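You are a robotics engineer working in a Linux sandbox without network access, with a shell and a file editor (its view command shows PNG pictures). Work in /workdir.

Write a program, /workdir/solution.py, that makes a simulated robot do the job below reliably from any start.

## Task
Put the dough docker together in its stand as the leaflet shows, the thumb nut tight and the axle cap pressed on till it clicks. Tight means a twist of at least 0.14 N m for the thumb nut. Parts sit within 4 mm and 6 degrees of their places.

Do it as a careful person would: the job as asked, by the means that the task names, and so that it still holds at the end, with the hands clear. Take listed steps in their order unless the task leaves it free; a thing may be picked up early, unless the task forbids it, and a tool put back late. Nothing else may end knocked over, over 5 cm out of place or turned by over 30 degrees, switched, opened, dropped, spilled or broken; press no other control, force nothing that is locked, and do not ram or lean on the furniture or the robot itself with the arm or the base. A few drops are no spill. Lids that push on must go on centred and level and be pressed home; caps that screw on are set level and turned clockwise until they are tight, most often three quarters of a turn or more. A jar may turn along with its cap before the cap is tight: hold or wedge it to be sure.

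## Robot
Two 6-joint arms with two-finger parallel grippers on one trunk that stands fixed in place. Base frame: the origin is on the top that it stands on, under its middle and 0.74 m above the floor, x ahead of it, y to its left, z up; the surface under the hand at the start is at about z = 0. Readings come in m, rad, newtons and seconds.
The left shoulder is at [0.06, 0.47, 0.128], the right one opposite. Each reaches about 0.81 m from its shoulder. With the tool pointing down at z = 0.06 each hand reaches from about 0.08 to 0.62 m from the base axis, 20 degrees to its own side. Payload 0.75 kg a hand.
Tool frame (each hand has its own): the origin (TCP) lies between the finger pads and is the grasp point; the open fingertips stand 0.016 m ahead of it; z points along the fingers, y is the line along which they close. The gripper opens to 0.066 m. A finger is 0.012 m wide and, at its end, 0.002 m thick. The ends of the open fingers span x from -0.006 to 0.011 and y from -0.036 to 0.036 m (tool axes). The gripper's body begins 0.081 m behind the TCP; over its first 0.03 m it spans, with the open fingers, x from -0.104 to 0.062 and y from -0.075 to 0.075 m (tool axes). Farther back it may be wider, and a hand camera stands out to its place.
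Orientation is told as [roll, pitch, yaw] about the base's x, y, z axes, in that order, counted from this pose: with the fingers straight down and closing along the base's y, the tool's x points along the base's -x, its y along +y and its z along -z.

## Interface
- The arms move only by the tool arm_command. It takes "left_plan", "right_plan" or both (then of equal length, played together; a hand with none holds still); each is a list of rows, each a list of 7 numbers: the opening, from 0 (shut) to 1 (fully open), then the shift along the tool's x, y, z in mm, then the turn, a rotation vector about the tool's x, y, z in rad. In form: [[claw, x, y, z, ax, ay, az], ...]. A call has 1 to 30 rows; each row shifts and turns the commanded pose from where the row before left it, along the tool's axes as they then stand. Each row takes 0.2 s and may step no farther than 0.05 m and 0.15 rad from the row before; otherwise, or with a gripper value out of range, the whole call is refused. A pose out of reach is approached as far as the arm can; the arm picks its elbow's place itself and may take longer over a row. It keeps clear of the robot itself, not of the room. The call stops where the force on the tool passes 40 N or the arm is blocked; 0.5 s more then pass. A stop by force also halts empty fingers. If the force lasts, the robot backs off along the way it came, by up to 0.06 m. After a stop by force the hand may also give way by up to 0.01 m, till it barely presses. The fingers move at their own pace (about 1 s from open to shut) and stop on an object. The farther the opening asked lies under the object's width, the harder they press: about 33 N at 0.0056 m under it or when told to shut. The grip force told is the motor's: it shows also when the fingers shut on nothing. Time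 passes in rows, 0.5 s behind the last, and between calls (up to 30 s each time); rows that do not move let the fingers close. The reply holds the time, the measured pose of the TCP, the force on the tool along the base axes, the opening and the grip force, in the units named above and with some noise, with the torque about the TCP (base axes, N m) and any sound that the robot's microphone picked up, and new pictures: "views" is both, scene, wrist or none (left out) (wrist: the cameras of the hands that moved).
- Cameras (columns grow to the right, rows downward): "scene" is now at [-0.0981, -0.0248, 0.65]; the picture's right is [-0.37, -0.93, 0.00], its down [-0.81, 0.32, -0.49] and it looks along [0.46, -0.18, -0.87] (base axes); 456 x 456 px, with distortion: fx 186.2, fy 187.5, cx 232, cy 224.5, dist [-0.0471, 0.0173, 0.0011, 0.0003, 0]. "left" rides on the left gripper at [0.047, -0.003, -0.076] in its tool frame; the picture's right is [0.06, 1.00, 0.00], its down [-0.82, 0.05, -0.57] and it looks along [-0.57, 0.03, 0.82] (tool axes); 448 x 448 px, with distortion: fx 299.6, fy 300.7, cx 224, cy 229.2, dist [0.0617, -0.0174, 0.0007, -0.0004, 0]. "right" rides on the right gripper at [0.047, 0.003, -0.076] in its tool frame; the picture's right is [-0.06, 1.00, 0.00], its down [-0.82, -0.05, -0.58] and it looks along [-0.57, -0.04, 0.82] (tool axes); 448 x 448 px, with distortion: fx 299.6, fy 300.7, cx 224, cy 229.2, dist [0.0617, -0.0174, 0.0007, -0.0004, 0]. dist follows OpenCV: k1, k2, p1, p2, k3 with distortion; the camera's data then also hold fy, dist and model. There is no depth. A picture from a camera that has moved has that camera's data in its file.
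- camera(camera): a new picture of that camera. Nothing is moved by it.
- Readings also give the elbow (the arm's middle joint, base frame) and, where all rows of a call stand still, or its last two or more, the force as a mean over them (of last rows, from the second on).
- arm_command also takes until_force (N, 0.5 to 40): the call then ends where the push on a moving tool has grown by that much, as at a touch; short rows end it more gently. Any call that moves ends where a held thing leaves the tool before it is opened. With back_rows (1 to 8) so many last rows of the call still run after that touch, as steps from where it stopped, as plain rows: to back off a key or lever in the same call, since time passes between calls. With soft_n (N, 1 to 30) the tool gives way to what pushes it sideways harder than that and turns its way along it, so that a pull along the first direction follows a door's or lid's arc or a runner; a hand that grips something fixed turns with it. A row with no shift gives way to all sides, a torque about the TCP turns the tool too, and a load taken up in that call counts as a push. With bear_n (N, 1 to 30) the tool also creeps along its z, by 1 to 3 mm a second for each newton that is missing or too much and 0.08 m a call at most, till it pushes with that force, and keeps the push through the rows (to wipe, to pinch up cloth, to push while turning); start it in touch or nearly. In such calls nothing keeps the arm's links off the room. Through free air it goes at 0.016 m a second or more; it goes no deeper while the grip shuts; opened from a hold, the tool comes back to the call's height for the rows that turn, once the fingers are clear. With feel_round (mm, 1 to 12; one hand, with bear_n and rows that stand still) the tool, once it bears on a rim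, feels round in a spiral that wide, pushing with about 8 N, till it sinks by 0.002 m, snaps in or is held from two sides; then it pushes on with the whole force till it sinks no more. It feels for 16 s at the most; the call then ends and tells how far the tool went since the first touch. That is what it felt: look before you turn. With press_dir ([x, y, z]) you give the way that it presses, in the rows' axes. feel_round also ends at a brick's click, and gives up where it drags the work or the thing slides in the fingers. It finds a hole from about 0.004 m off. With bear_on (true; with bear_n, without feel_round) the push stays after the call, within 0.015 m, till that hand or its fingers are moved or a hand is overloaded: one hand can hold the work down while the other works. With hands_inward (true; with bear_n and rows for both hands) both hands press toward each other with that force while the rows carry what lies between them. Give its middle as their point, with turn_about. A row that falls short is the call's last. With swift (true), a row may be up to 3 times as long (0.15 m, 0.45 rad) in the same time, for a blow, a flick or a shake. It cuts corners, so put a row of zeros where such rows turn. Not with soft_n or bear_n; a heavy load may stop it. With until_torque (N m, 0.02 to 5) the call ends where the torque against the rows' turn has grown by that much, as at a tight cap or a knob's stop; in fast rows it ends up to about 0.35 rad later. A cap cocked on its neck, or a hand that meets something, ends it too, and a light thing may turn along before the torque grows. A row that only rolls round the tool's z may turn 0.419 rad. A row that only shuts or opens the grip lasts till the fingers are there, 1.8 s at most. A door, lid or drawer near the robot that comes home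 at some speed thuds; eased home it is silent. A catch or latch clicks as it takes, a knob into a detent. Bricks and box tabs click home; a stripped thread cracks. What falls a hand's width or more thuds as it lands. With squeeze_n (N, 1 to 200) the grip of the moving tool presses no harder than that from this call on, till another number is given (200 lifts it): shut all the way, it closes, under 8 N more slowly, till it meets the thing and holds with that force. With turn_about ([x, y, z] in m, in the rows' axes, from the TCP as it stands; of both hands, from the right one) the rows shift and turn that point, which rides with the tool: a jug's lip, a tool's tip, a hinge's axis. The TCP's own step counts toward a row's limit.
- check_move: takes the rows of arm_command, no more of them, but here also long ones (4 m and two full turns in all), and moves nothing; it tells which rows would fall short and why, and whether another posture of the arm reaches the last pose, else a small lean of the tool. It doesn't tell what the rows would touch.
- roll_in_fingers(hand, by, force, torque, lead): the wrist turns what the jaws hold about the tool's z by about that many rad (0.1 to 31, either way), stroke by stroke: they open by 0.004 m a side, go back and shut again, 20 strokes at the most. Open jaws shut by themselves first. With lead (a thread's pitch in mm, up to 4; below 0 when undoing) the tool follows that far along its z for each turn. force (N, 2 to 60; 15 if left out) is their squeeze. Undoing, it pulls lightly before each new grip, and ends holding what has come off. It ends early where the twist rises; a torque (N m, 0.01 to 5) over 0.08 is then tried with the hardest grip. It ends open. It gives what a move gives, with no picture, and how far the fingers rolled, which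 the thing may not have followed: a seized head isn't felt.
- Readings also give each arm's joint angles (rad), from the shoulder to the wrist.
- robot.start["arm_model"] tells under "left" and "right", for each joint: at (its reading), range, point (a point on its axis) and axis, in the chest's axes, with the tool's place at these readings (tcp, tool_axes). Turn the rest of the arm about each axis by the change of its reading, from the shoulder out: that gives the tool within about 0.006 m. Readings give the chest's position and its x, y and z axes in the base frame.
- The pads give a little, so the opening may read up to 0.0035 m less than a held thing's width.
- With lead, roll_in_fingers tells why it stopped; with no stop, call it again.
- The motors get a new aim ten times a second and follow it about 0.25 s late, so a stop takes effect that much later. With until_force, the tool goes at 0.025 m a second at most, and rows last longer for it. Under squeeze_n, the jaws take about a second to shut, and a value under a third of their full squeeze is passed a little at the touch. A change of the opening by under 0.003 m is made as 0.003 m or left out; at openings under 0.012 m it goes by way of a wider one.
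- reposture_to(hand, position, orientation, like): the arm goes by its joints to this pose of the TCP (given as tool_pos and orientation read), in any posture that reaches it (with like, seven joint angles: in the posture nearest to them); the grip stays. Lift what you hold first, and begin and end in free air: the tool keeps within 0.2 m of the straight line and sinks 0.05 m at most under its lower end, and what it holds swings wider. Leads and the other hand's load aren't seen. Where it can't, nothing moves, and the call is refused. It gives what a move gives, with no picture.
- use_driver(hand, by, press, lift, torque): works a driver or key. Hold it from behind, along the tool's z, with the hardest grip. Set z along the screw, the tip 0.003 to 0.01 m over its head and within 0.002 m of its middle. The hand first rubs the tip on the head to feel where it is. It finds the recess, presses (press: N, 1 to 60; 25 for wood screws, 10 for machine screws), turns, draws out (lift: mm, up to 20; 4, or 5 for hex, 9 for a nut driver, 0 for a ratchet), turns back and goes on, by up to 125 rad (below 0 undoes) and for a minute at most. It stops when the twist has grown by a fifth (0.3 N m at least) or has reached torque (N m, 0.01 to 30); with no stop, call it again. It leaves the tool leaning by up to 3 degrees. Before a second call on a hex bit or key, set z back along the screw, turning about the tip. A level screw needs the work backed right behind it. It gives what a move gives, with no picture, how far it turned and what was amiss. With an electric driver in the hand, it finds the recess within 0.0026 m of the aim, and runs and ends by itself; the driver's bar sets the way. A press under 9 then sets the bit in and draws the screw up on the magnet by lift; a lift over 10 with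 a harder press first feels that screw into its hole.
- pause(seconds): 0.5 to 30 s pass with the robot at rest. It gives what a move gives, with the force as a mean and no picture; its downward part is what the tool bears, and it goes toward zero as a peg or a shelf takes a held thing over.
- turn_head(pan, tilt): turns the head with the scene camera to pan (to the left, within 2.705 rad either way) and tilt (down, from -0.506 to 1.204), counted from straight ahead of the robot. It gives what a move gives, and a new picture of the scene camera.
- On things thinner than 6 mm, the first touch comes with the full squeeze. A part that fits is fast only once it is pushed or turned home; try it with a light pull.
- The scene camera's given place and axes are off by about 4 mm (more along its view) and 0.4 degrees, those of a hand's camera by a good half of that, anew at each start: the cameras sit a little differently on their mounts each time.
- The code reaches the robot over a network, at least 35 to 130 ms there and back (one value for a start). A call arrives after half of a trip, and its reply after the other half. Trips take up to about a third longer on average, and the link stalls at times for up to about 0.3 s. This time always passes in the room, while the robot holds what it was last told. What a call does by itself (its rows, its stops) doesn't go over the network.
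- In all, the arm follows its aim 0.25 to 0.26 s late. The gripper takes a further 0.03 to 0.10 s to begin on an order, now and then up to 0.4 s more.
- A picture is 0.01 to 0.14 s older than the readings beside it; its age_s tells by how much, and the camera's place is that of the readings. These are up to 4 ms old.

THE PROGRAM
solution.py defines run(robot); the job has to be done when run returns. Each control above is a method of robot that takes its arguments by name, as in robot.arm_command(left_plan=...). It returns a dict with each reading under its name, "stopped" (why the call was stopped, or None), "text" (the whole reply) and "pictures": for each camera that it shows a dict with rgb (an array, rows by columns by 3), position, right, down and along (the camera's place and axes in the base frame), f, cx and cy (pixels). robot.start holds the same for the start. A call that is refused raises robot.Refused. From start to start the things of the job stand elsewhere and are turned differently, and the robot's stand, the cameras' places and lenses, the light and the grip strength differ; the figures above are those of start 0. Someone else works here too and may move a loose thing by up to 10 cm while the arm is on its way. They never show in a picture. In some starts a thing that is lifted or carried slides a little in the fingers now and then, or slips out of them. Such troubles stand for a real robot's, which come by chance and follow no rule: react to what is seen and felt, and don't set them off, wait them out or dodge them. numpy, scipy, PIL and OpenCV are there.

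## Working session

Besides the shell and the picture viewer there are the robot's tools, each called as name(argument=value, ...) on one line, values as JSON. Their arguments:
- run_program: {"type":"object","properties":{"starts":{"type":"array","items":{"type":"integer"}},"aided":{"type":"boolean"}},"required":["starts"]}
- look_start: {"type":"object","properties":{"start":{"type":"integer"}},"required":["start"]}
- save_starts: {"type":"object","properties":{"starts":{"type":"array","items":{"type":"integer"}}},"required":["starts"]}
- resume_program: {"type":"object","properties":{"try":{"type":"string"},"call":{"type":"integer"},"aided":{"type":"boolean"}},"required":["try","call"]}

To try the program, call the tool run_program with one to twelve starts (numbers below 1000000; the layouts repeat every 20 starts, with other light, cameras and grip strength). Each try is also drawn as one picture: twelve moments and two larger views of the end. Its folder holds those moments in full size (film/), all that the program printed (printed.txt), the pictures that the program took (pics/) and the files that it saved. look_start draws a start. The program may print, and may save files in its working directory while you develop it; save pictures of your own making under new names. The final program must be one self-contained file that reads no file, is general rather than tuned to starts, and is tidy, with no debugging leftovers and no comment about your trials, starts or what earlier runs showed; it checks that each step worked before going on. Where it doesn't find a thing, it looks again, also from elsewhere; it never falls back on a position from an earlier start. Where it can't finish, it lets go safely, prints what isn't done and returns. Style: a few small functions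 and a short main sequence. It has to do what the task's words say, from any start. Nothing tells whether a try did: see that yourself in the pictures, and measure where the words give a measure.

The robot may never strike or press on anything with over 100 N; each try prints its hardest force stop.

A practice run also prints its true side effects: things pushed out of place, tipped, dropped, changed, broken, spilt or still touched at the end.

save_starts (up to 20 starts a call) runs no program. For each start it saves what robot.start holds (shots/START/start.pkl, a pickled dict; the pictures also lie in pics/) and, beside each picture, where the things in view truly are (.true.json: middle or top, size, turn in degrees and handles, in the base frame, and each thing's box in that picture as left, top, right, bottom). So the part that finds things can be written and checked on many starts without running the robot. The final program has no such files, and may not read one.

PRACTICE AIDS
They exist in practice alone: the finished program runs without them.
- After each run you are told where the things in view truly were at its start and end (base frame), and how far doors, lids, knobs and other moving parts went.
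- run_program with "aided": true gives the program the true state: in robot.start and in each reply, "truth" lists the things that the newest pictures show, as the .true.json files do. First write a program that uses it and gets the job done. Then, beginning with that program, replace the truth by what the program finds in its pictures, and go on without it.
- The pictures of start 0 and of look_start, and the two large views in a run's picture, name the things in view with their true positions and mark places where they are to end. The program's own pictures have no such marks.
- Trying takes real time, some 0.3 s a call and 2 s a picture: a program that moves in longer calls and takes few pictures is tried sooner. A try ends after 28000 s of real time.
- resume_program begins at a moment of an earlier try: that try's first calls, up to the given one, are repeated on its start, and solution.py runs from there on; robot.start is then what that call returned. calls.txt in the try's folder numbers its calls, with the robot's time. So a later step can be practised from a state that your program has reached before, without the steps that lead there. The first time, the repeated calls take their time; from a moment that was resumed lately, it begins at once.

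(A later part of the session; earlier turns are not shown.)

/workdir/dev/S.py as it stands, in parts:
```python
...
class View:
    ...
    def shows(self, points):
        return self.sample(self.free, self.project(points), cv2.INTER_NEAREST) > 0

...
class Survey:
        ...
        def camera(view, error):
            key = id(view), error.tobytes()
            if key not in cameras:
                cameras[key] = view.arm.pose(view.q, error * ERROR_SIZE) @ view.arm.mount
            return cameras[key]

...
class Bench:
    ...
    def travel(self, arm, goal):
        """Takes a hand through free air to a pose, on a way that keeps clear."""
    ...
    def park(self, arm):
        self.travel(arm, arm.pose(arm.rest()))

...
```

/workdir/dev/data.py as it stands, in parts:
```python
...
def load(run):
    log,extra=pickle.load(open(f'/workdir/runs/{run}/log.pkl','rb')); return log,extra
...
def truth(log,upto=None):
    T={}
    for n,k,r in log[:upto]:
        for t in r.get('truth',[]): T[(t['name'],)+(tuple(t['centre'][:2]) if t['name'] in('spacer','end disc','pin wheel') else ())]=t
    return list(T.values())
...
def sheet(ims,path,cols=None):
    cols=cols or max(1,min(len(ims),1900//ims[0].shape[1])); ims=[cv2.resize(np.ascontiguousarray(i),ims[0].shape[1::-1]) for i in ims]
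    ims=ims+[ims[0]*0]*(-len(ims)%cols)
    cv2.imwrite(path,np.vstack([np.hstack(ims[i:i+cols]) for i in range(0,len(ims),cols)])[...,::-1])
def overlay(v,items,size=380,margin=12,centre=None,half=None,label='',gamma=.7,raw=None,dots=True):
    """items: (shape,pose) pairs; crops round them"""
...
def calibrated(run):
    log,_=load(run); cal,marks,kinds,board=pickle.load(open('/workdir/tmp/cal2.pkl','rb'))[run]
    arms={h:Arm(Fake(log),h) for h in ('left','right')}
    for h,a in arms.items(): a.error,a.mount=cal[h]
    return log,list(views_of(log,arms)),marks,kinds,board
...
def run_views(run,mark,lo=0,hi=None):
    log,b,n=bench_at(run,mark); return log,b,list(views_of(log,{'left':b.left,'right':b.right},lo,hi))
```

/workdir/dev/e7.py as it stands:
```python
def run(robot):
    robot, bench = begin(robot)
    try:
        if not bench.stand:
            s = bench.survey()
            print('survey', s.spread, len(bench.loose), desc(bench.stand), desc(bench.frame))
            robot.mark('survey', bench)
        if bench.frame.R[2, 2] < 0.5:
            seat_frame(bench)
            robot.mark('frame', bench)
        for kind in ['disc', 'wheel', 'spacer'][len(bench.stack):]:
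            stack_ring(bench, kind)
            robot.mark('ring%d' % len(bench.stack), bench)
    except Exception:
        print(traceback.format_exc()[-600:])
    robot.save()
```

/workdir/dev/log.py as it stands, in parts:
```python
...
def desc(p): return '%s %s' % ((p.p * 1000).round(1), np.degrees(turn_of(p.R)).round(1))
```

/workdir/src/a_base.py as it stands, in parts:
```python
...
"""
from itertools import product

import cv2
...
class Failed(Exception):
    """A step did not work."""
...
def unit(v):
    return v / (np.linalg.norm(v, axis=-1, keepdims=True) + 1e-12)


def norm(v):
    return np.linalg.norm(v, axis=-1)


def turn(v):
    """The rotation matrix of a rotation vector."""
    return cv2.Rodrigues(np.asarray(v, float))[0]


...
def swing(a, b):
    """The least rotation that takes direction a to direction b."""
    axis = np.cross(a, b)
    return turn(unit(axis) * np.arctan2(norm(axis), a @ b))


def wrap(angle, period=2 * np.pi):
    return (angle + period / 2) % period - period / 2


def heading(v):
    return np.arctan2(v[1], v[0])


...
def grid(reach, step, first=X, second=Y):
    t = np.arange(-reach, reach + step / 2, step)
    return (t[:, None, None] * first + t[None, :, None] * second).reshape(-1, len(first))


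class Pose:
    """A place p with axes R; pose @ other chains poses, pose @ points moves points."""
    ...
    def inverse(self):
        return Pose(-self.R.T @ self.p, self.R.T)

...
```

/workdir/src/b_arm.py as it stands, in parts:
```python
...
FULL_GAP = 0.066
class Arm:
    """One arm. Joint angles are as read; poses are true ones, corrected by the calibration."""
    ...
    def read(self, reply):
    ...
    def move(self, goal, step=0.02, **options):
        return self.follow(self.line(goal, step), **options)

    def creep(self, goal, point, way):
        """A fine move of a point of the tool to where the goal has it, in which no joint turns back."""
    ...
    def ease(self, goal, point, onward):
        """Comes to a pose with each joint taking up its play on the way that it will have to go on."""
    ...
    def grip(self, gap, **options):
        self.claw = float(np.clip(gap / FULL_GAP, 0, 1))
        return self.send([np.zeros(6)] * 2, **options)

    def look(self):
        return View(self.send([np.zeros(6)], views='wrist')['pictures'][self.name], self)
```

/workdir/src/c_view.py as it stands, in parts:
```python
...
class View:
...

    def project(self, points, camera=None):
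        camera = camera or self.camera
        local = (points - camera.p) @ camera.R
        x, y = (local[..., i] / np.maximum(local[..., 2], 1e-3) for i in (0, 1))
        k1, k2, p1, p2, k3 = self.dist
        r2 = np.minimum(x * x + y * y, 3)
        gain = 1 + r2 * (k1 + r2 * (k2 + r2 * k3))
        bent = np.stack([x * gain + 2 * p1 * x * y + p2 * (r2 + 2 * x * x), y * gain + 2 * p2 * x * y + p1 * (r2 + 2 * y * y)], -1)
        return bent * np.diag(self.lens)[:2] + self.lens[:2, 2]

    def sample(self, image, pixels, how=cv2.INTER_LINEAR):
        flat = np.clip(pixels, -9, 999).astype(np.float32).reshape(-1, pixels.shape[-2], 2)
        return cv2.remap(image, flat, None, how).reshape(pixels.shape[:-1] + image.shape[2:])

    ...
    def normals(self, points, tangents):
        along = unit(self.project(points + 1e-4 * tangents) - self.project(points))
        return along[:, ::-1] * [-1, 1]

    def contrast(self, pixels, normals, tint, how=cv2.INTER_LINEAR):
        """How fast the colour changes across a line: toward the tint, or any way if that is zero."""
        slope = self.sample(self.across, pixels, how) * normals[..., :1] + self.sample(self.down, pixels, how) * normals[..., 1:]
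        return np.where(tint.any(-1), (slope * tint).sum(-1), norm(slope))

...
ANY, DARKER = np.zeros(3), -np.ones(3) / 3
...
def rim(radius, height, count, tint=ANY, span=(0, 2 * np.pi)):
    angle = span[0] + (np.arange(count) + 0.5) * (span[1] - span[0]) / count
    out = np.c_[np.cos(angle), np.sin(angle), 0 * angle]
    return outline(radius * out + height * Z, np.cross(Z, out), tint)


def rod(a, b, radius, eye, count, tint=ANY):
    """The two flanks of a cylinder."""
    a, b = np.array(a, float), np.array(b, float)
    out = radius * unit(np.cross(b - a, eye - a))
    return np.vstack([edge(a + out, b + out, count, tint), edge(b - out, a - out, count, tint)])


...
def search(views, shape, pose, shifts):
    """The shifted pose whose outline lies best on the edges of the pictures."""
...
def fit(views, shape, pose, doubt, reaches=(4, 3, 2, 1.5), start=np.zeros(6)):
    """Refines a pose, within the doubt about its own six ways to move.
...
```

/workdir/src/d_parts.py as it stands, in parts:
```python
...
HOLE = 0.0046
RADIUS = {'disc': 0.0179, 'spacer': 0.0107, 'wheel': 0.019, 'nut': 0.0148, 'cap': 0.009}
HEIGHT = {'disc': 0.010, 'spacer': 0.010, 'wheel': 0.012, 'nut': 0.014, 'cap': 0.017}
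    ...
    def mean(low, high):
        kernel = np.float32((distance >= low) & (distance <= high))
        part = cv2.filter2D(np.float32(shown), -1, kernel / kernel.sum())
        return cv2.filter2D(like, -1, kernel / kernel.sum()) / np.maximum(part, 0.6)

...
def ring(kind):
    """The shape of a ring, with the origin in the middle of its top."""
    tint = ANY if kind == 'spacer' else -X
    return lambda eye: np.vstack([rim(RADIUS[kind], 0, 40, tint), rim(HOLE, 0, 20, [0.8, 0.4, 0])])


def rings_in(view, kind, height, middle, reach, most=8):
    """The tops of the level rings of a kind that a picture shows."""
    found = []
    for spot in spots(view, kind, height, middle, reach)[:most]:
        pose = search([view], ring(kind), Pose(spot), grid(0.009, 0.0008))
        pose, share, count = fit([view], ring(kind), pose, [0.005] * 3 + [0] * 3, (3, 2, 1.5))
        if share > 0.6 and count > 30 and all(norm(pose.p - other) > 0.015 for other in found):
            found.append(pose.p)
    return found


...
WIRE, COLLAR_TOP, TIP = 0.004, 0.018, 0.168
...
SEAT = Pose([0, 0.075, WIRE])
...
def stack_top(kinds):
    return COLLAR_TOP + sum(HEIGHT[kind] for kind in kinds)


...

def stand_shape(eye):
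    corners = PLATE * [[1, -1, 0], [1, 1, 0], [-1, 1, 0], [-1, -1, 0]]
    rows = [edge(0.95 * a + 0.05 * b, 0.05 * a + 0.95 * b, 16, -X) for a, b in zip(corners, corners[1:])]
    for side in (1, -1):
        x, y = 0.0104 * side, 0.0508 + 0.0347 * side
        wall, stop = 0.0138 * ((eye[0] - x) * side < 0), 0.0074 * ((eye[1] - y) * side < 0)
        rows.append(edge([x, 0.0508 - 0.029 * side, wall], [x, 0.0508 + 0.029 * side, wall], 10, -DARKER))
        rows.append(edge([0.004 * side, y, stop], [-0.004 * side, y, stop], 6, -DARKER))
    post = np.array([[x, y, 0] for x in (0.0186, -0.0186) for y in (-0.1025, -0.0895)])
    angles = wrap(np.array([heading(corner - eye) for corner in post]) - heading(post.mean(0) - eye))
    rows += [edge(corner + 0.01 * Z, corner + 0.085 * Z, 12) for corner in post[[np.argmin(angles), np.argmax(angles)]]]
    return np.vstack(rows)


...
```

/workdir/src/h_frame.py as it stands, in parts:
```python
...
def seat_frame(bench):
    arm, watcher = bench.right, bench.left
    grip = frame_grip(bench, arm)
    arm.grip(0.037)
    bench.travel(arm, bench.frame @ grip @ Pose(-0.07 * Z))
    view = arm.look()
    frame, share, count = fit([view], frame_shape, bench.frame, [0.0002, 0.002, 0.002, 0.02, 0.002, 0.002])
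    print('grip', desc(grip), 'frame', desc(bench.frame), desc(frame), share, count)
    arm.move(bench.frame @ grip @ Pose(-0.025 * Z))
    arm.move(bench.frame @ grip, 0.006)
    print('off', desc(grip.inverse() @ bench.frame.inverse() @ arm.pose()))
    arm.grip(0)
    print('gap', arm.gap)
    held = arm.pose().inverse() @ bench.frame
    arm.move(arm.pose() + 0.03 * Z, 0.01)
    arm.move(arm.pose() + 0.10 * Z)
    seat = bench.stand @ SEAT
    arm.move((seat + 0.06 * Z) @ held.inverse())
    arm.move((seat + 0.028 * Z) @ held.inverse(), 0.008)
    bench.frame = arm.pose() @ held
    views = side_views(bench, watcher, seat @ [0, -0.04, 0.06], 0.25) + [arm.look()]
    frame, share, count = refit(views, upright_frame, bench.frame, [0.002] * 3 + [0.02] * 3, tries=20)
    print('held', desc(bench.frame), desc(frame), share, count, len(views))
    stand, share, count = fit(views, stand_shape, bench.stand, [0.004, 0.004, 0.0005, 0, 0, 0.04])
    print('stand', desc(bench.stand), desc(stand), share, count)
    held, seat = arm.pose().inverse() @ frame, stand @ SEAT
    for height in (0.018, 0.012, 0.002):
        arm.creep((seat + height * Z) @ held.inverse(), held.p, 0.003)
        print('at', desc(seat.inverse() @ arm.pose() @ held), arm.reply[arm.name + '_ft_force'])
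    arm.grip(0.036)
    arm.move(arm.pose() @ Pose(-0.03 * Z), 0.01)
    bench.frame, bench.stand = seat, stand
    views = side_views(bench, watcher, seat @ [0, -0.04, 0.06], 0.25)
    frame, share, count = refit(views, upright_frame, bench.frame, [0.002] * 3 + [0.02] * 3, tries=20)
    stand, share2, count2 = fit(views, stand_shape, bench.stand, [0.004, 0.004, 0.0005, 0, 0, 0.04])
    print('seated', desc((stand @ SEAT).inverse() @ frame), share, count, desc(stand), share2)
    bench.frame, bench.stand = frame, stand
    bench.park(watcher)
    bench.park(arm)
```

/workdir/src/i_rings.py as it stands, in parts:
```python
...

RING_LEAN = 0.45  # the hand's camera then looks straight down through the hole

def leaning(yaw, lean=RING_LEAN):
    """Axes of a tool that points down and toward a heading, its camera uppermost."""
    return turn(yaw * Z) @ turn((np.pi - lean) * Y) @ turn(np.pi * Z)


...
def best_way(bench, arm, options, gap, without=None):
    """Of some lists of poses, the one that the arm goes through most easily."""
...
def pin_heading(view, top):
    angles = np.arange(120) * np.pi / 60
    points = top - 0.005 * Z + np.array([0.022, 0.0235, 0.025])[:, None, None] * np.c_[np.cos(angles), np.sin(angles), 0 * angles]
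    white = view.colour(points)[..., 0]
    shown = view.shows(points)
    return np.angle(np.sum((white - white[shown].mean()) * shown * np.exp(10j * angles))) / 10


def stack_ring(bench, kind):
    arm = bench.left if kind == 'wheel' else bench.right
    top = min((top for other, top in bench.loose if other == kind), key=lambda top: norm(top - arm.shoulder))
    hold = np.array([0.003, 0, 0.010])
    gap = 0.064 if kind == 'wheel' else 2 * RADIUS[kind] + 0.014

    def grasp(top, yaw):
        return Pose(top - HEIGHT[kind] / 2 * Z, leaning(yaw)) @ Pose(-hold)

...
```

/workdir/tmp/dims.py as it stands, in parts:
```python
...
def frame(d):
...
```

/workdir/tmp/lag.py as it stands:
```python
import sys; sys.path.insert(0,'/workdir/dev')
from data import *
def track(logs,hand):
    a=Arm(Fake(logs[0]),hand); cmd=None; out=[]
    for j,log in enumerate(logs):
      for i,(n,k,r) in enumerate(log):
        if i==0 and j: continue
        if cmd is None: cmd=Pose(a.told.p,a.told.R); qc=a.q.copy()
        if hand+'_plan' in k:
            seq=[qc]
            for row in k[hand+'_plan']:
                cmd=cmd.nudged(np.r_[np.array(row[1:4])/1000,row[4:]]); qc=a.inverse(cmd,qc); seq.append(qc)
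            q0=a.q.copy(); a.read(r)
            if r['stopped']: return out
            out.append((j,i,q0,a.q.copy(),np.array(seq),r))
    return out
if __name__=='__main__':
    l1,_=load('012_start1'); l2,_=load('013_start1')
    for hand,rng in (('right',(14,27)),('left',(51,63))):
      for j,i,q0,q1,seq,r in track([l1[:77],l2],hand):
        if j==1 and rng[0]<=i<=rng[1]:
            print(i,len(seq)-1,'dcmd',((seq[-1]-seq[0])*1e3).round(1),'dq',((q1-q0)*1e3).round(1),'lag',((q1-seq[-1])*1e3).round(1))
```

```bash
cd /workdir && cat > tmp/lag2.py <<'EOF'
import sys; sys.path.insert(0,'/workdir/tmp')
from lag import *
l,_=load('008_start1')
T=track([l],'right')
for j,i,q0,q1,seq,r in T[6:20]+T[50:64]+T[-11:-4]:
    raw=np.delete(r['right_joint angles'],2)
    print(i,len(seq)-1,'dcmd',((seq[-1]-seq[0])*1e3).round(1),'lag',((q1-seq[-1])*1e3).round(1),'rawlag',((raw-seq[-1])*1e3).round(0), r['right_tool_pos'])
l,_=load('014_start1')
T=track([l],'right')
for j,i,q0,q1,seq,r in T[14:19]:
    raw=np.delete(r['right_joint angles'],2)
    print(i,len(seq)-1,'dcmd',((seq[-1]-seq[0])*1e3).round(1),'lag',((q1-seq[-1])*1e3).round(1),'rawlag',((raw-seq[-1])*1e3).round(0), r['right_tool_pos'])
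EOF
python3 tmp/lag2.py | sed 's/  */ /g'
```

```text
7 1 dcmd [ 0. -1.3 8.5 -0. -7.2 -0. ] lag [ 7.2 29.8 -6.2 -11.6 8.3 5.7] rawlag [ 7. 31. -9. -12. 10. 6.] [0.202, -0.0982, 0.2694]
8 1 dcmd [ 0. -1.2 8.4 -0. -7.2 -0. ] lag [ 7.4 30.9 -14.5 -11.6 14.4 5.8] rawlag [ 7. 32. -17. -12. 17. 6.] [0.202, -0.098, 0.2694]
9 1 dcmd [ 0. -1.1 8.3 -0. -7.1 -0. ] lag [ 7.4 32.3 -11.5 -11.6 10.1 6. ] rawlag [ 7. 34. -12. -12. 12. 6.] [0.2022, -0.0974, 0.266]
10 1 dcmd [ 0. -1.1 8.2 -0. -7.1 -0. ] lag [ 6.6 31.5 -6.1 -9.5 8.5 5.6] rawlag [ 7. 33. -8. -12. 10. 6.] [0.2019, -0.0979, 0.2627]
11 1 dcmd [ 0. -1. 8.1 -0. -7.1 -0. ] lag [ 7. 32.1 -5.5 -9.5 9.3 6. ] rawlag [ 9. 32. -5. -12. 9. 6.] [0.2017, -0.098, 0.2603]
12 1 dcmd [ 0. -1. 8. -0. -7.1 -0. ] lag [ 6.7 30.8 -4.8 -9.5 7.9 5.8] rawlag [ 9. 32. -5. -12. 9. 6.] [0.2018, -0.098, 0.2586]
13 1 dcmd [ 0. -0.9 7.9 -0. -7. -0. ] lag [ 7.7 29.9 -3.6 -11.5 7.6 6.7] rawlag [ 9. 31. -4. -11. 10. 6.] [0.2017, -0.0982, 0.2566]
14 1 dcmd [ 0. -0.9 7.9 -0. -7. -0. ] lag [ 6.7 29.8 -2.8 -9.5 6.9 6. ] rawlag [ 9. 29. -3. -11. 8. 6.] [0.2017, -0.0982, 0.2544]
15 1 dcmd [ 0. -0.8 7.8 -0. -7. -0. ] lag [ 6.4 30.8 -5.9 -9.5 8.9 5.7] rawlag [ 8. 30. -5. -11. 10. 6.] [0.2019, -0.098, 0.2529]
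16 1 dcmd [ 0. -0.8 7.7 -0. -7. -0. ] lag [ 7.6 31.1 -8.8 -11.5 8.6 6.8] rawlag [ 8. 31. -8. -11. 9. 6.] [0.202, -0.0974, 0.2517]
17 1 dcmd [ 0. -0.7 7.6 -0. -6.9 -0. ] lag [ 7. 30.9 -4.6 -10.5 5.6 6.4] rawlag [ 8. 32. -5. -11. 7. 6.] [0.202, -0.0975, 0.2485]
18 1 dcmd [ 0. -0.6 7.6 -0. -6.9 -0. ] lag [ 7.6 30.7 -5. -11.5 8.2 6.9] rawlag [ 8. 30. -5. -11. 9. 6.] [0.2018, -0.0979, 0.2467]
19 1 dcmd [ 0. -0.6 7.5 -0. -6.9 -0. ] lag [ 7.8 29.2 -7. -11.4 7.7 7.2] rawlag [ 8. 31. -10. -11. 11. 6.] [0.2018, -0.0976, 0.2459]
20 1 dcmd [ 0. -0.5 7.4 -0. -6.9 -0. ] lag [ 6. 29.8 -8.2 -9.4 10.2 5.7] rawlag [ 6. 30. -10. -9. 12. 6.] [0.202, -0.0979, 0.244]
51 8 dcmd [ 0.1 -1.3 8.6 -0. -7.2 -0. ] lag [ 6. 23.3 -3.8 -8.6 6. 2.7] rawlag [ 6. 24. -4. -9. 8. 0.] [0.2032, -0.1017, 0.2727]
52 8 dcmd [ 0.1 -1.3 8.5 -0. -7.2 -0. ] lag [ 5.7 24.7 -6.7 -8.6 7.5 2.5] rawlag [ 6. 25. -6. -9. 8. 0.] [0.2034, -0.1014, 0.271]
53 8 dcmd [ 0.1 -1.2 8.4 -0. -7.2 -0. ] lag [ 6.2 25.4 -3.6 -8.6 5.6 3.1] rawlag [ 6. 24. -2. -9. 6. 0.] [0.2032, -0.1013, 0.2678]
54 8 dcmd [ 0.1 -1.2 8.3 -0. -7.1 -0. ] lag [ 5.9 24.4 -2.2 -8.6 5.3 0.8] rawlag [ 6. 25. -3. -9. 7. 0.] [0.2032, -0.1016, 0.2658]
55 8 dcmd [ 0.1 -1.1 8.2 -0. -7.1 -0. ] lag [ 6.2 24.9 -1.6 -8.7 6.1 1.2] rawlag [ 6. 26. -2. -9. 7. 0.] [0.203, -0.1017, 0.2634]
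56 8 dcmd [ 0.1 -1. 8.1 -0. -7.1 -0. ] lag [ 6.3 23.9 -6.3 -8.6 9.8 1.4] rawlag [ 6. 25. -8. -9. 13. 1.] [0.2029, -0.1018, 0.2632]
57 8 dcmd [ 0.1 -1. 8.1 -0. -7.1 -0. ] lag [ 5.8 25. -4.4 -8.6 8.8 0.9] rawlag [ 6. 26. -5. -9. 9. 1.] [0.2031, -0.1018, 0.2602]
58 8 dcmd [ 0.1 -0.9 8. -0. -7. -0. ] lag [ 5.4 24.6 -2.5 -8.6 7.3 0.6] rawlag [ 6. 25. -3. -9. 9. 1.] [0.2032, -0.1019, 0.2578]
59 8 dcmd [ 0.1 -0.9 7.9 -0. -7. -0. ] lag [ 5.2 25. -3.4 -8.6 7.8 0.5] rawlag [ 6. 24. -4. -9. 7. 1.] [0.2033, -0.1018, 0.2559]
60 8 dcmd [ 0.1 -0.8 7.8 -0. -7. -0. ] lag [ 5.2 23.9 -1.9 -8.6 5.4 0.5] rawlag [ 6. 24. -3. -9. 7. 1.] [0.2033, -0.1017, 0.2539]
61 8 dcmd [ 0.1 -0.8 7.7 -0. -7. -0. ] lag [ 5.2 25.4 -5.2 -8.6 9.3 0.6] rawlag [ 5. 24. -3. -9. 9. 1.] [0.2033, -0.1017, 0.2523]
62 8 dcmd [ 0.1 -0.7 7.7 -0. -6.9 -0. ] lag [ 6.3 23.9 -7.6 -10.6 11.1 1.5] rawlag [ 5. 25. -8. -11. 13. 1.] [0.2032, -0.1018, 0.2516]
63 8 dcmd [ 0.1 -0.7 7.6 -0. -6.9 -0. ] lag [ 6.2 24.7 -5.3 -10.5 7. 1.5] rawlag [ 5. 24. -5. -11. 8. 1.] [0.2034, -0.1013, 0.2486]
64 8 dcmd [ 0.1 -0.6 7.5 -0. -6.9 -0. ] lag [ 6.1 23.3 -5.8 -10.6 9.9 1.5] rawlag [ 5. 24. -5. -11. 11. 1.] [0.2032, -0.1019, 0.2473]
88 1 dcmd [ 0.1 -0.5 7.3 -0. -6.8 -0. ] lag [ 9.1 29.3 -7.4 -12.9 7.6 10.2] rawlag [ 8. 31. -8. -13. 8. 9.] [0.2014, -0.0994, 0.2398]
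89 1 dcmd [0. 0. 0. 0. 0. 0.] lag [ 9. 29. -6.6 -12.9 7.2 10.2] rawlag [ 10. 29. -6. -13. 6. 9.] [0.2014, -0.0995, 0.2397]
90 1 dcmd [0. 0. 0. 0. 0. 0.] lag [ 9.1 28.5 -6. -12.9 7. 10.3] rawlag [ 10. 29. -6. -13. 6. 9.] [0.2013, -0.0996, 0.2397]
91 1 dcmd [0. 0. 0. 0. 0. 0.] lag [ 9.1 28.5 -6. -12.9 7. 10.3] rawlag [ 10. 29. -6. -13. 6. 9.] [0.2013, -0.0996, 0.2397]
92 1 dcmd [0. 0. 0. 0. 0. 0.] lag [ 9.3 28.1 -5.4 -12.9 6.9 10.4] rawlag [ 10. 29. -4. -13. 6. 9.] [0.2012, -0.0997, 0.2397]
93 1 dcmd [0. 0. 0. 0. 0. 0.] lag [ 9.2 27.7 -5.3 -12.9 7.1 10.4] rawlag [ 10. 27. -4. -13. 6. 9.] [0.2012, -0.0998, 0.2398]
94 1 dcmd [0. 0. 0. 0. 0. 0.] lag [ 9.4 26.2 -3.3 -12.9 4.6 10.6] rawlag [ 10. 27. -4. -13. 6. 9.] [0.2011, -0.0998, 0.2398]
143 5 dcmd [ -5.5 2.1 8.8 8.6 -9.9 -13.2] lag [ 4.5 -3.9 -7.5 -16.5 5.3 9.2] rawlag [ 5. -3. -9. -16. 6. 8.] [0.2259, -0.0598, 0.2167]
144 4 dcmd [ 0.1 2.8 3.9 5.2 -4.2 -3.2] lag [ 2.3 -3.9 -4.6 -13.4 5.6 3.6] rawlag [ 3. -4. -6. -14. 6. 4.] [0.2254, -0.0596, 0.2141]
145 4 dcmd [ 0. 1. 3.8 2. -5.5 -1.3] lag [ 3.2 0. -9.2 -17.1 8.6 7.8] rawlag [ 3. -0. -10. -16. 9. 5.] [0.2259, -0.0587, 0.2121]
146 4 dcmd [ 0. 0. 4.9 1.6 -2.3 -8.4] lag [ 2.8 -0.5 -1.5 -15.4 -3.8 9.3] rawlag [ 3. -0. -2. -14. -3. 8.] [0.2259, -0.0582, 0.2088]
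147 4 dcmd [ 0.1 -0. 10.1 0.2 -5.4 -7.8] lag [ 2.4 0.9 -8.9 -14.5 4.5 7.7] rawlag [ 3. -0. -9. -14. 3. 7.] [0.2253, -0.059, 0.2074]
```

```bash
cd /workdir && python3 - <<'EOF'
p='src/c_view.py'; s=open(p).read()
s=s.replace('''    def project(self, points, camera=None):''','''    def in_hand(self):
        """The same picture, with its camera placed in the tool's axes."""
        view = copy(self)
        view.camera = self.arm.mount
        return view

    def project(self, points, camera=None):''')
open(p,'w').write(s)
p='src/a_base.py'; s=open(p).read()
s=s.replace("from itertools import product\n","from copy import copy\nfrom itertools import product\n")
open(p,'w').write(s)
p='src/d_parts.py'; s=open(p).read()
s=s.replace('''def rings_in(view''','''def close_ring(kind):
    """The shape of a ring from near by: its rim, the bevel of its hole and what bounds the view through it."""
    outer = rim(0.0103, 0, 32, DARKER) if kind == 'spacer' else rim(RADIUS[kind] + 0.0001, 0, 40)

    def shape(eye):
        bore = rim(HOLE, -0.0006, 24)
        bore[bore[:, :2] @ eye[:2] < HOLE ** 2, 2] = 0.0006 - HEIGHT[kind]
        return np.vstack([outer, rim(0.0052, 0, 20, -DARKER), bore])
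    return shape


def rings_in(view''')
s=s.replace('''def stand_shape(eye):''','''def tip_shape(eye):
    """The end of the axle: a flat with a bevel round it."""
    away = heading(-eye)
    return np.vstack([rim(0.0032, 0, 24), rim(WIRE, -0.0008, 10, ANY, (away - 1.4, away + 1.4)), rod(-0.003 * Z, -0.02 * Z, WIRE, eye, 6)])


def tip_in(views, guess, reach=0.011):
    """The axle's tip, known by its plain flat with an edge all round, and how clear it is from 0 to 1."""
    shifts = np.vstack([grid(reach, 0.0004) + z * Z for z in np.linspace(-0.003, 0.003, 7) * (len(views) > 1)])
    score, inside = 0, np.vstack([rim(0.0008, 0, 4), rim(0.0019, 0, 8)])[:, :3]
    for view in views:
        rows = tip_shape(guess - view.camera.p if False else view.camera.p - guess)
        points, moves = guess + rows[:, :3], (view.project(guess + shifts) - view.project(guess))[:, None]
        power = view.contrast(view.project(points) + moves, view.normals(points, rows[:, 3:6]), rows[:, 6:])
        slope = np.hypot(*(norm(view.sample(image, view.project(guess + inside) + moves)) for image in (view.across, view.down)))
        score = score + (np.tanh(power / 14).mean(1) - np.tanh(slope / 14).mean(1)) / len(views)
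    start = Pose(guess + shifts[np.argmax(score)])
    pose, share, _ = fit(views, tip_shape, start, [0.0005, 0.0005, 0.0007 * (len(views) > 1), 0, 0, 0], (1.5, 1, 1))
    return pose.p, score.max()


def stand_shape(eye):''').replace("guess - view.camera.p if False else view.camera.p - guess","view.camera.p - guess")
open(p,'w').write(s)

p='src/h_frame.py'; s=open(p).read()
old=s[s.index("    for height in (0.018"):s.index("    arm.grip(0.036)\n    arm.move(arm.pose() @")]
s=s.replace(old,'''    arm.ease((seat + 0.015 * Z) @ held.inverse(), held.p, -0.008 * Z)
    print('at', desc(seat.inverse() @ arm.pose() @ held), arm.reply[arm.name + '_ft_force'])
    arm.creep((seat + 0.001 * Z) @ held.inverse(), held.p, arm.way)
    print('at', desc(seat.inverse() @ arm.pose() @ held), arm.reply[arm.name + '_ft_force'])
''')
s=s.replace("""    arm.move(bench.frame @ grip @ Pose(-0.025 * Z))
    arm.move(bench.frame @ grip, 0.006)
""","""    arm.ease(bench.frame @ grip @ Pose(-0.012 * Z), 0 * Z, 0.01 * (bench.frame @ grip).R[:, 2])
    arm.creep(bench.frame @ grip, 0 * Z, arm.way)
""")
open(p,'w').write(s)

p='src/i_rings.py'; s=open(p).read()
s=s[:s.index("def stack_ring")].replace("RING_LEAN = 0.45","RING_LEAN = 0.48")
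s+='''def pick_ring(bench, arm, kind):
    top = min((top for other, top in bench.loose if other == kind), key=lambda top: norm(top - arm.shoulder))
    hold = np.array([0.0015, 0, 0.007] if kind == 'wheel' else [0.003, 0, 0.010])
    gap = 0.065 if kind == 'wheel' else 2 * RADIUS[kind] + 0.012

    def grasp(top, yaw):
        return Pose(top - HEIGHT[kind] / 2 * Z, leaning(yaw)) @ Pose(-hold)

    arm.grip(gap)
    yaws = np.arange(20) * np.pi / 10
    hover, _ = best_way(bench, arm, [[grasp(top, yaw) + 0.05 * Z, grasp(top, yaw)] for yaw in yaws], gap, top)
    bench.travel(arm, hover)
    view = arm.look()
    seen, share, count = fit([view], ring(kind), search([view], ring(kind), Pose(top), grid(0.004, 0.0005)), [0.002, 0.002, 0.0003, 0, 0, 0])
    yaw = heading(hover.R[:, 2])
    if kind == 'wheel':
        yaw -= wrap(yaw - pin_heading(view, seen.p), np.pi / 5)
    goal = grasp(seen.p, yaw)
    arm.ease(goal + 0.012 * Z, hold, -0.008 * Z)
    arm.creep(goal, hold, arm.way)
    off = (arm.pose() @ hold - goal @ hold) * 1000
    arm.grip(0)
    held = arm.pose().inverse() @ seen
    held.p[1] = 0
    bench.loose = [part for part in bench.loose if part[1] is not top]
    arm.move(arm.pose() + 0.012 * Z, 0.004)
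    arm.move(arm.pose() + 0.04 * Z)
    now, share2, count = fit([arm.look().in_hand()], close_ring(kind), held, [0.001, 0.001, 0.0005, 0.015, 0.015, 0], (4, 2, 1.5, 1))
    print(kind, 'seen %.2f' % share, 'off', off.round(1), 'gap', arm.gap, 'held', desc(held.inverse() @ now), round(share2, 2))
    return now


def thread_ring(bench, arm, kind, held):
    tip = bench.frame @ (TIP * Z)
    depth = min(0.055, TIP - stack_top(bench.stack + [kind]) - 0.005)
    mouth = Pose(-HEIGHT[kind] * Z)

    def at(height):
        return Pose(tip + height * Z, R) @ (held @ mouth).inverse()

    options = []
    for yaw in np.arange(10) * np.pi / 5:
        R = turn(yaw * Z)
        options.append([at(0.02), at(-depth - HEIGHT[kind])])
    R = (best_way(bench, arm, options, arm.gap, bench.frame)[0] @ held).R
    aside = 0.042 * unit(at(0).R[:, 2] * [1, 1, 0])
    bench.travel(arm, at(0.03) + -aside)
    for attempt in range(5):
        views = []
        for side in (-1, 1):
            arm.move(at(0.012) + side * aside, 0.015)
            views.append(arm.look())
        tip, clear = tip_in(views, tip)
        now, share, count = fit([view.in_hand() for view in views], close_ring(kind), held, [0.001, 0.001, 0.0005, 0.015, 0.015, 0], (4, 2, 1.5, 1))
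        print(' tip', ((tip - bench.stand @ SEAT @ (TIP * Z)) * 1000).round(1), round(clear, 2), 'slid', desc(held.inverse() @ now), round(share, 2))
        held = now
        R = swing(Z, unit(tip - (bench.stand @ SEAT).p)) @ turn(heading(R[:, 0]) * Z)
        point = (held @ mouth).p
        arm.ease(at(0.002), point, -0.008 * Z)
        before = (arm.pose() @ point - tip) * 1000
        arm.look()
        arm.creep(at(-0.009), point, arm.way)
        after = (arm.pose() @ point - tip) * 1000
        arm.look()
        print(' before', before.round(1), 'after', after.round(1), 'IN' if after[2] < -4.5 else 'BLOCKED')
        if after[2] < -4.5:
            break
        arm.move(arm.pose() + 0.012 * Z, 0.005)
    else:
        raise Failed('no')
    arm.move(arm.pose() + (-depth - HEIGHT[kind] - after[2] / 1000) * R[:, 2], 0.006)
    arm.grip(min(arm.gap + 0.012, FULL_GAP))
    bench.stack.append(kind)
    arm.move(arm.pose() + (depth + 0.035) * R[:, 2], 0.012)
    arm.look()


def stack_ring(bench, kind):
    arm = bench.left if kind == 'wheel' else bench.right
    thread_ring(bench, arm, kind, pick_ring(bench, arm, kind))
    bench.park(arm)
'''
open(p,'w').write(s)
p='dev/e7.py'; s=open(p).read()
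s=s.replace("['disc', 'wheel', 'spacer'][len","(['disc'] + ['wheel', 'spacer'] * 4 + ['wheel', 'disc'])[len")
open(p,'w').write(s)
EOF
python3 dev/state.py 012_start1 frame; dev/mk.sh dev/log.py tmp/state.py dev/e7.py
python3 - <<'EOF'
import sys,time; sys.path.insert(0,'/workdir/dev')
from data import *
log,b,V=run_views('013_start1','ring3')
V={v.i:v for v in V}; tip=b.frame@(TIP*Z); ims=[]
for ids in ((13,),(15,),(13,15),(50,52),(87,89),(35,),(72,),(109,)):
    t=time.time(); p,c=tip_in([V[i] for i in ids],tip); print(ids,((p-tip)*1e3).round(2),round(c,2),round(time.time()-t,2))
    v=V[ids[-1]]; ims.append(overlay(v,[(tip_shape,Pose(p))],size=236,centre=v.project(p),half=26,label=ids))
for kind,ids in (('disc',(11,13,15)),('wheel',(48,50,52)),('spacer',(85,87,89))):
    g=V[ids[0]-4]; held=Pose([.003,0,.01],leaning(0,.45).T)@Pose(HEIGHT[kind]/2*Z)
    for i in ids:
        v=V[i].in_hand(); now,s,c=fit([v],close_ring(kind),held,[0.001, 0.001, 0.0005, 0.015, 0.015, 0], (6,4, 2, 1.5, 1)); print(kind,i,desc(held.inverse()@now),round(s,2),c)
    ims.append(overlay(v,[(close_ring(kind),now)],size=236))
sheet(ims,'/workdir/tmp/a.png',6)
EOF
```

```text
call 76 of 77 calls.txt has 77
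1112 solution.py
(13,) [-0.02  0.84  0.  ] 0.66 0.21
(15,) [0.08 0.64 0.  ] 0.69 0.11
(13, 15) [-0.29  0.92 -1.24] 0.69 0.25
(50, 52) [-6.14 -7.02 -0.96] 0.38 0.22
(87, 89) [10.22  1.1  -2.01] 0.67 0.22
(35,) [-4.43  0.47  0.  ] 0.94 0.11
(72,) [10.22  0.02  0.  ] 0.43 0.12
(109,) [ 3.06 -4.7   0.  ] 0.48 0.12
disc 11 [-1.7  0.   0.2] [ 0.  -0.1 -0. ] 0.74 52
disc 13 [-1.8 -0.   0.4] [-0.   0.4 -0. ] 0.94 66
disc 15 [-1.8 -0.   0.4] [-0.   0.3  0. ] 0.94 66
wheel 48 [-0.4  0.  -0.2] [ 0.1 -0.2  0. ] 0.52 44
wheel 50 [-0.3 -0.  -0.2] [ 0.  -0.2 -0. ] 0.61 51
wheel 52 [-0.3 -0.  -0.2] [-0.  -0.2 -0. ] 0.6 50
spacer 85 [-1.2  0.1 -0. ] [ 0. -0. -0.] 0.94 60
spacer 87 [-1.3  0.1 -0. ] [-0.1 -0.   0. ] 0.78 50
spacer 89 [-1.3  0.1 -0. ] [-0.1 -0.1  0. ] 0.72 46
```

View /workdir/tmp/a.png

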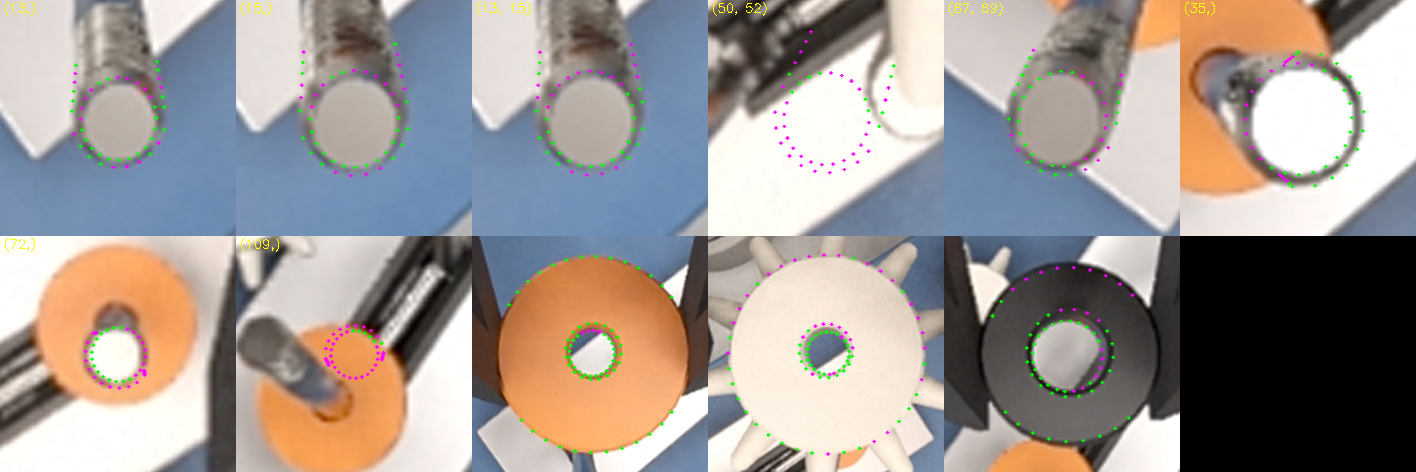

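resume_program(try="012_start1", call=76, aided=true)

```text
start 1: the program ran to its end; ended at 838 s after 359 calls; force stops 0; side effects: none; picture: runs/015_start1/film.png
truly, at the start (base frame, m): docker frame middle [0.319, -0.054, 0.024], turned -90.0 degrees; end disc middle [0.26, -0.25, 0.025], turned -90.0 degrees; pin wheel middle [0.145, 0.212, 0.026], turned -90.0 degrees; spacer middle [0.135, -0.255, 0.025], turned -90.0 degrees; pin wheel middle [0.145, 0.122, 0.026], turned -90.0 degrees; spacer middle [0.135, -0.318, 0.025], turned -90.0 degrees; pin wheel middle [0.235, 0.212, 0.026], turned -90.0 degrees; spacer middle [0.195, -0.255, 0.025], turned -90.0 degrees; pin wheel middle [0.235, 0.122, 0.026], turned -90.0 degrees; spacer middle [0.195, -0.318, 0.025], turned -90.0 degrees; pin wheel middle [0.315, 0.167, 0.026], turned -90.0 degrees; end disc middle [0.26, -0.322, 0.025], turned -90.0 degrees; thumb nut middle [0.383, -0.234, 0.019], turned 124.0 degrees; axle cap middle [0.391, -0.313, 0.021], turned 108.0 degrees; docker stand middle [0.17, -0.08, 0.064], turned -90.0 degrees; dough docker leaflet middle [0.54, -0.05, 0.133], turned -91.0 degrees
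truly, at the end (base frame, m): docker frame middle [0.169, -0.095, 0.11], turned -90.0 degrees; end disc middle [0.167, -0.005, 0.16], turned -162.0 degrees; pin wheel middle [0.169, -0.006, 0.062], turned -92.0 degrees; pin wheel middle [0.168, -0.006, 0.105], turned -20.0 degrees; pin wheel middle [0.169, -0.006, 0.084], turned -128.0 degrees; pin wheel middle [0.168, -0.006, 0.127], turned -53.0 degrees; pin wheel middle [0.167, -0.006, 0.149], turned -54.0 degrees; thumb nut middle [0.383, -0.234, 0.019], turned 124.0 degrees; axle cap middle [0.391, -0.313, 0.021], turned 108.0 degrees; docker stand middle [0.17, -0.08, 0.064], turned -90.0 degrees; docker drying board middle [0.255, -0.05, 0.014], turned -90.0 degrees
 [-0.5 -1.3 -0.4] after [ 0.1  0.  -7.7] IN
mark ring1 31 t=252
wheel seen 0.57 off [-0.  -0.3  0.2] gap 0.0538 held [ 0.1 -0.2 -0.3] [-0.1 -0.2 -0. ] 0.6
 tip [-1.5 -0.  -0.1] 0.71 slid [ 0.  -0.  -0.3] [0.  0.1 0. ] 0.57
 before [-0.   0.8  2. ] after [ 1.  -0.6 -7.4] IN
mark ring2 64 t=320
spacer seen 0.70 off [0.3 0.2 1.7] gap 0.0208 held [ 0. -0. -0.] [-0.2 -0.1 -0. ] 1.0
 tip [-0.9  0.4 -0.1] 0.66 slid [ 0.1  0.  -0. ] [ 0.   0.1 -0. ] 0.88
 before [ 0.8 -0.4  3.4] after [ 0.7  0.9 -7.7] IN
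mark ring3 95 t=374
wheel seen 0.65 off [ 0.3 -0.4 -0.2] gap 0.0538 held [-0.1  0.1 -0.2] [-0.1 -0.1 -0. ] 0.52
 tip [-1.6  0.5 -0.2] 0.67 slid [-0.  -0.1 -0.4] [-0.2  0.1 -0. ] 0.55
 before [-1.2 -0.7  2.5] after [-0.2 -0.5 -8. ] IN
mark ring4 126 t=430
spacer seen 0.70 off [0.2 0.5 0.8] gap 0.0208 held [ 0.2 -0.2 -0.1] [-0.2  0.1 -0. ] 1.0
 tip [-3.8  1.7  0.9] 0.72 slid [ 0.1 -0.  -0.1] [ 0.1  0.  -0. ] 0.87
 before [0.3 0.1 3.2] after [-0.9  0.1 -9.5] IN
mark ring5 157 t=484
wheel seen 0.68 off [ 0.6 -0.1 -0.2] gap 0.0538 held [ 0.5 -0.1 -0.4] [ 0.1  0.2 -0. ] 0.51
 tip [-3.9 -0.  -0.1] 0.68 slid [ 0.1 -0.1 -0.3] [ 0.1 -0.1  0. ] 0.6
 before [1.  0.4 3.2] after [ 1.8 -0.3 -7.3] IN
mark ring6 188 t=537
spacer seen 0.72 off [ 1.2 -0.8  0.2] gap 0.02 held [-0.2 -0.1 -0.2] [ 0.2  0.2 -0. ] 0.98
 tip [-4.5 -0.3  0.8] 0.68 slid [-0.  -0.  -0.1] [ 0.1  0.  -0. ] 0.8
 before [-0.3 -0.3  3.5] after [ 1.   5.4 -0.8] BLOCKED
 tip [-4.6 -0.2  0.6] 0.65 slid [-0.  -0.  -0.1] [ 0.1 -0.  -0. ] 0.86
 before [-1.1  0.   1.4] after [ 1.5 -0.7 -7.8] IN
mark ring7 235 t=628
wheel seen 0.62 off [ 0.2 -0.5  0.9] gap 0.0538 held [ 0.   0.1 -0.3] [-0.  0.  0.] 0.49
 tip [-1.  -1.3 -0.2] 0.61 slid [ 0.1 -0.  -0.4] [0.1 0.4 0. ] 0.55
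 before [0.4 0.8 1.2] after [ 0.1 -0.2 -5.4] IN
mark ring8 266 t=682
spacer seen 0.75 off [1.  0.9 0.9] gap 0.0208 held [ 0.6 -0.  -0.1] [-0.2  0.2 -0. ] 0.98
 tip [-0.1 -0.1  0.4] 0.73 slid [ 0.1  0.  -0.1] [ 0.1  0.1 -0. ] 0.9
 before [-0.4  1.1  1.4] after [ -1.4  -0.8 -10.1] IN
mark ring9 297 t=734
wheel seen 0.58 off [ 0.7 -0.2  1. ] gap 0.0538 held [ 0.1  0.  -0.3] [ 0.   0.1 -0. ] 0.55
 tip [-2.8 -0.5 -0.3] 0.67 slid [-0.   0.1 -0.2] [0.2 0.3 0. ] 0.55
 before [-0.7  0.8 -1.6] after [ 0.6  0.2 -6.5] IN
mark ring10 328 t=786
disc seen 1.00 off [0.1 1.1 0.5] gap 0.0348 held [-0.1 -0.1  0.1] [-0.1  0.   0. ] 0.86
 tip [-2.3  0.3  0.9] 0.71 slid [0.1 0.1 0.1] [-0.1 -0.1 -0. ] 0.94
 before [-0.7  0.6  1.4] after [-0.9  0.5 -7.6] IN
mark ring11 359 t=838
```

```bash
cd /workdir
head -3 runs/015_start1/calls.txt; tail -1 runs/015_start1/calls.txt; python3 - <<'EOF'
import sys,time; sys.path.insert(0,'/workdir/dev')
from data import *
ims=[]
for run in ('009_start6','009_start9','009_start10','009_start13','009_start14','009_start23'):
    log,V,marks,kinds,board=calibrated(run)
    T={t['name']:t for t in truth(log)}
    for name in ('thumb nut','axle cap'):
        c=np.array(T[name]['centre'])
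        W=sorted([v for v in V if v.shows(c[None])[0]],key=lambda v:norm(v.camera.p-c))[:2]
        for v in W: ims.append(overlay(v,[],size=230,centre=v.project(c),half=300*.032/norm(v.camera.p-c),label='%s %.2f'%(run[9:],norm(v.camera.p-c)),gamma=.8))
sheet(ims,'/workdir/tmp/a.png',8)
EOF
ls runs/015_start1/film
```

```text
1 2.4 s arm_command
2 4.5 s arm_command
3 5.8 s turn_head
435 838.2 s arm_command
00_197s.png
01_223s.png
02_262s.png
03_291s.png
04_344s.png
05_384s.png
06_455s.png
07_508s.png
08_603s.png
09_669s.png
10_782s.png
11_838s.png
```

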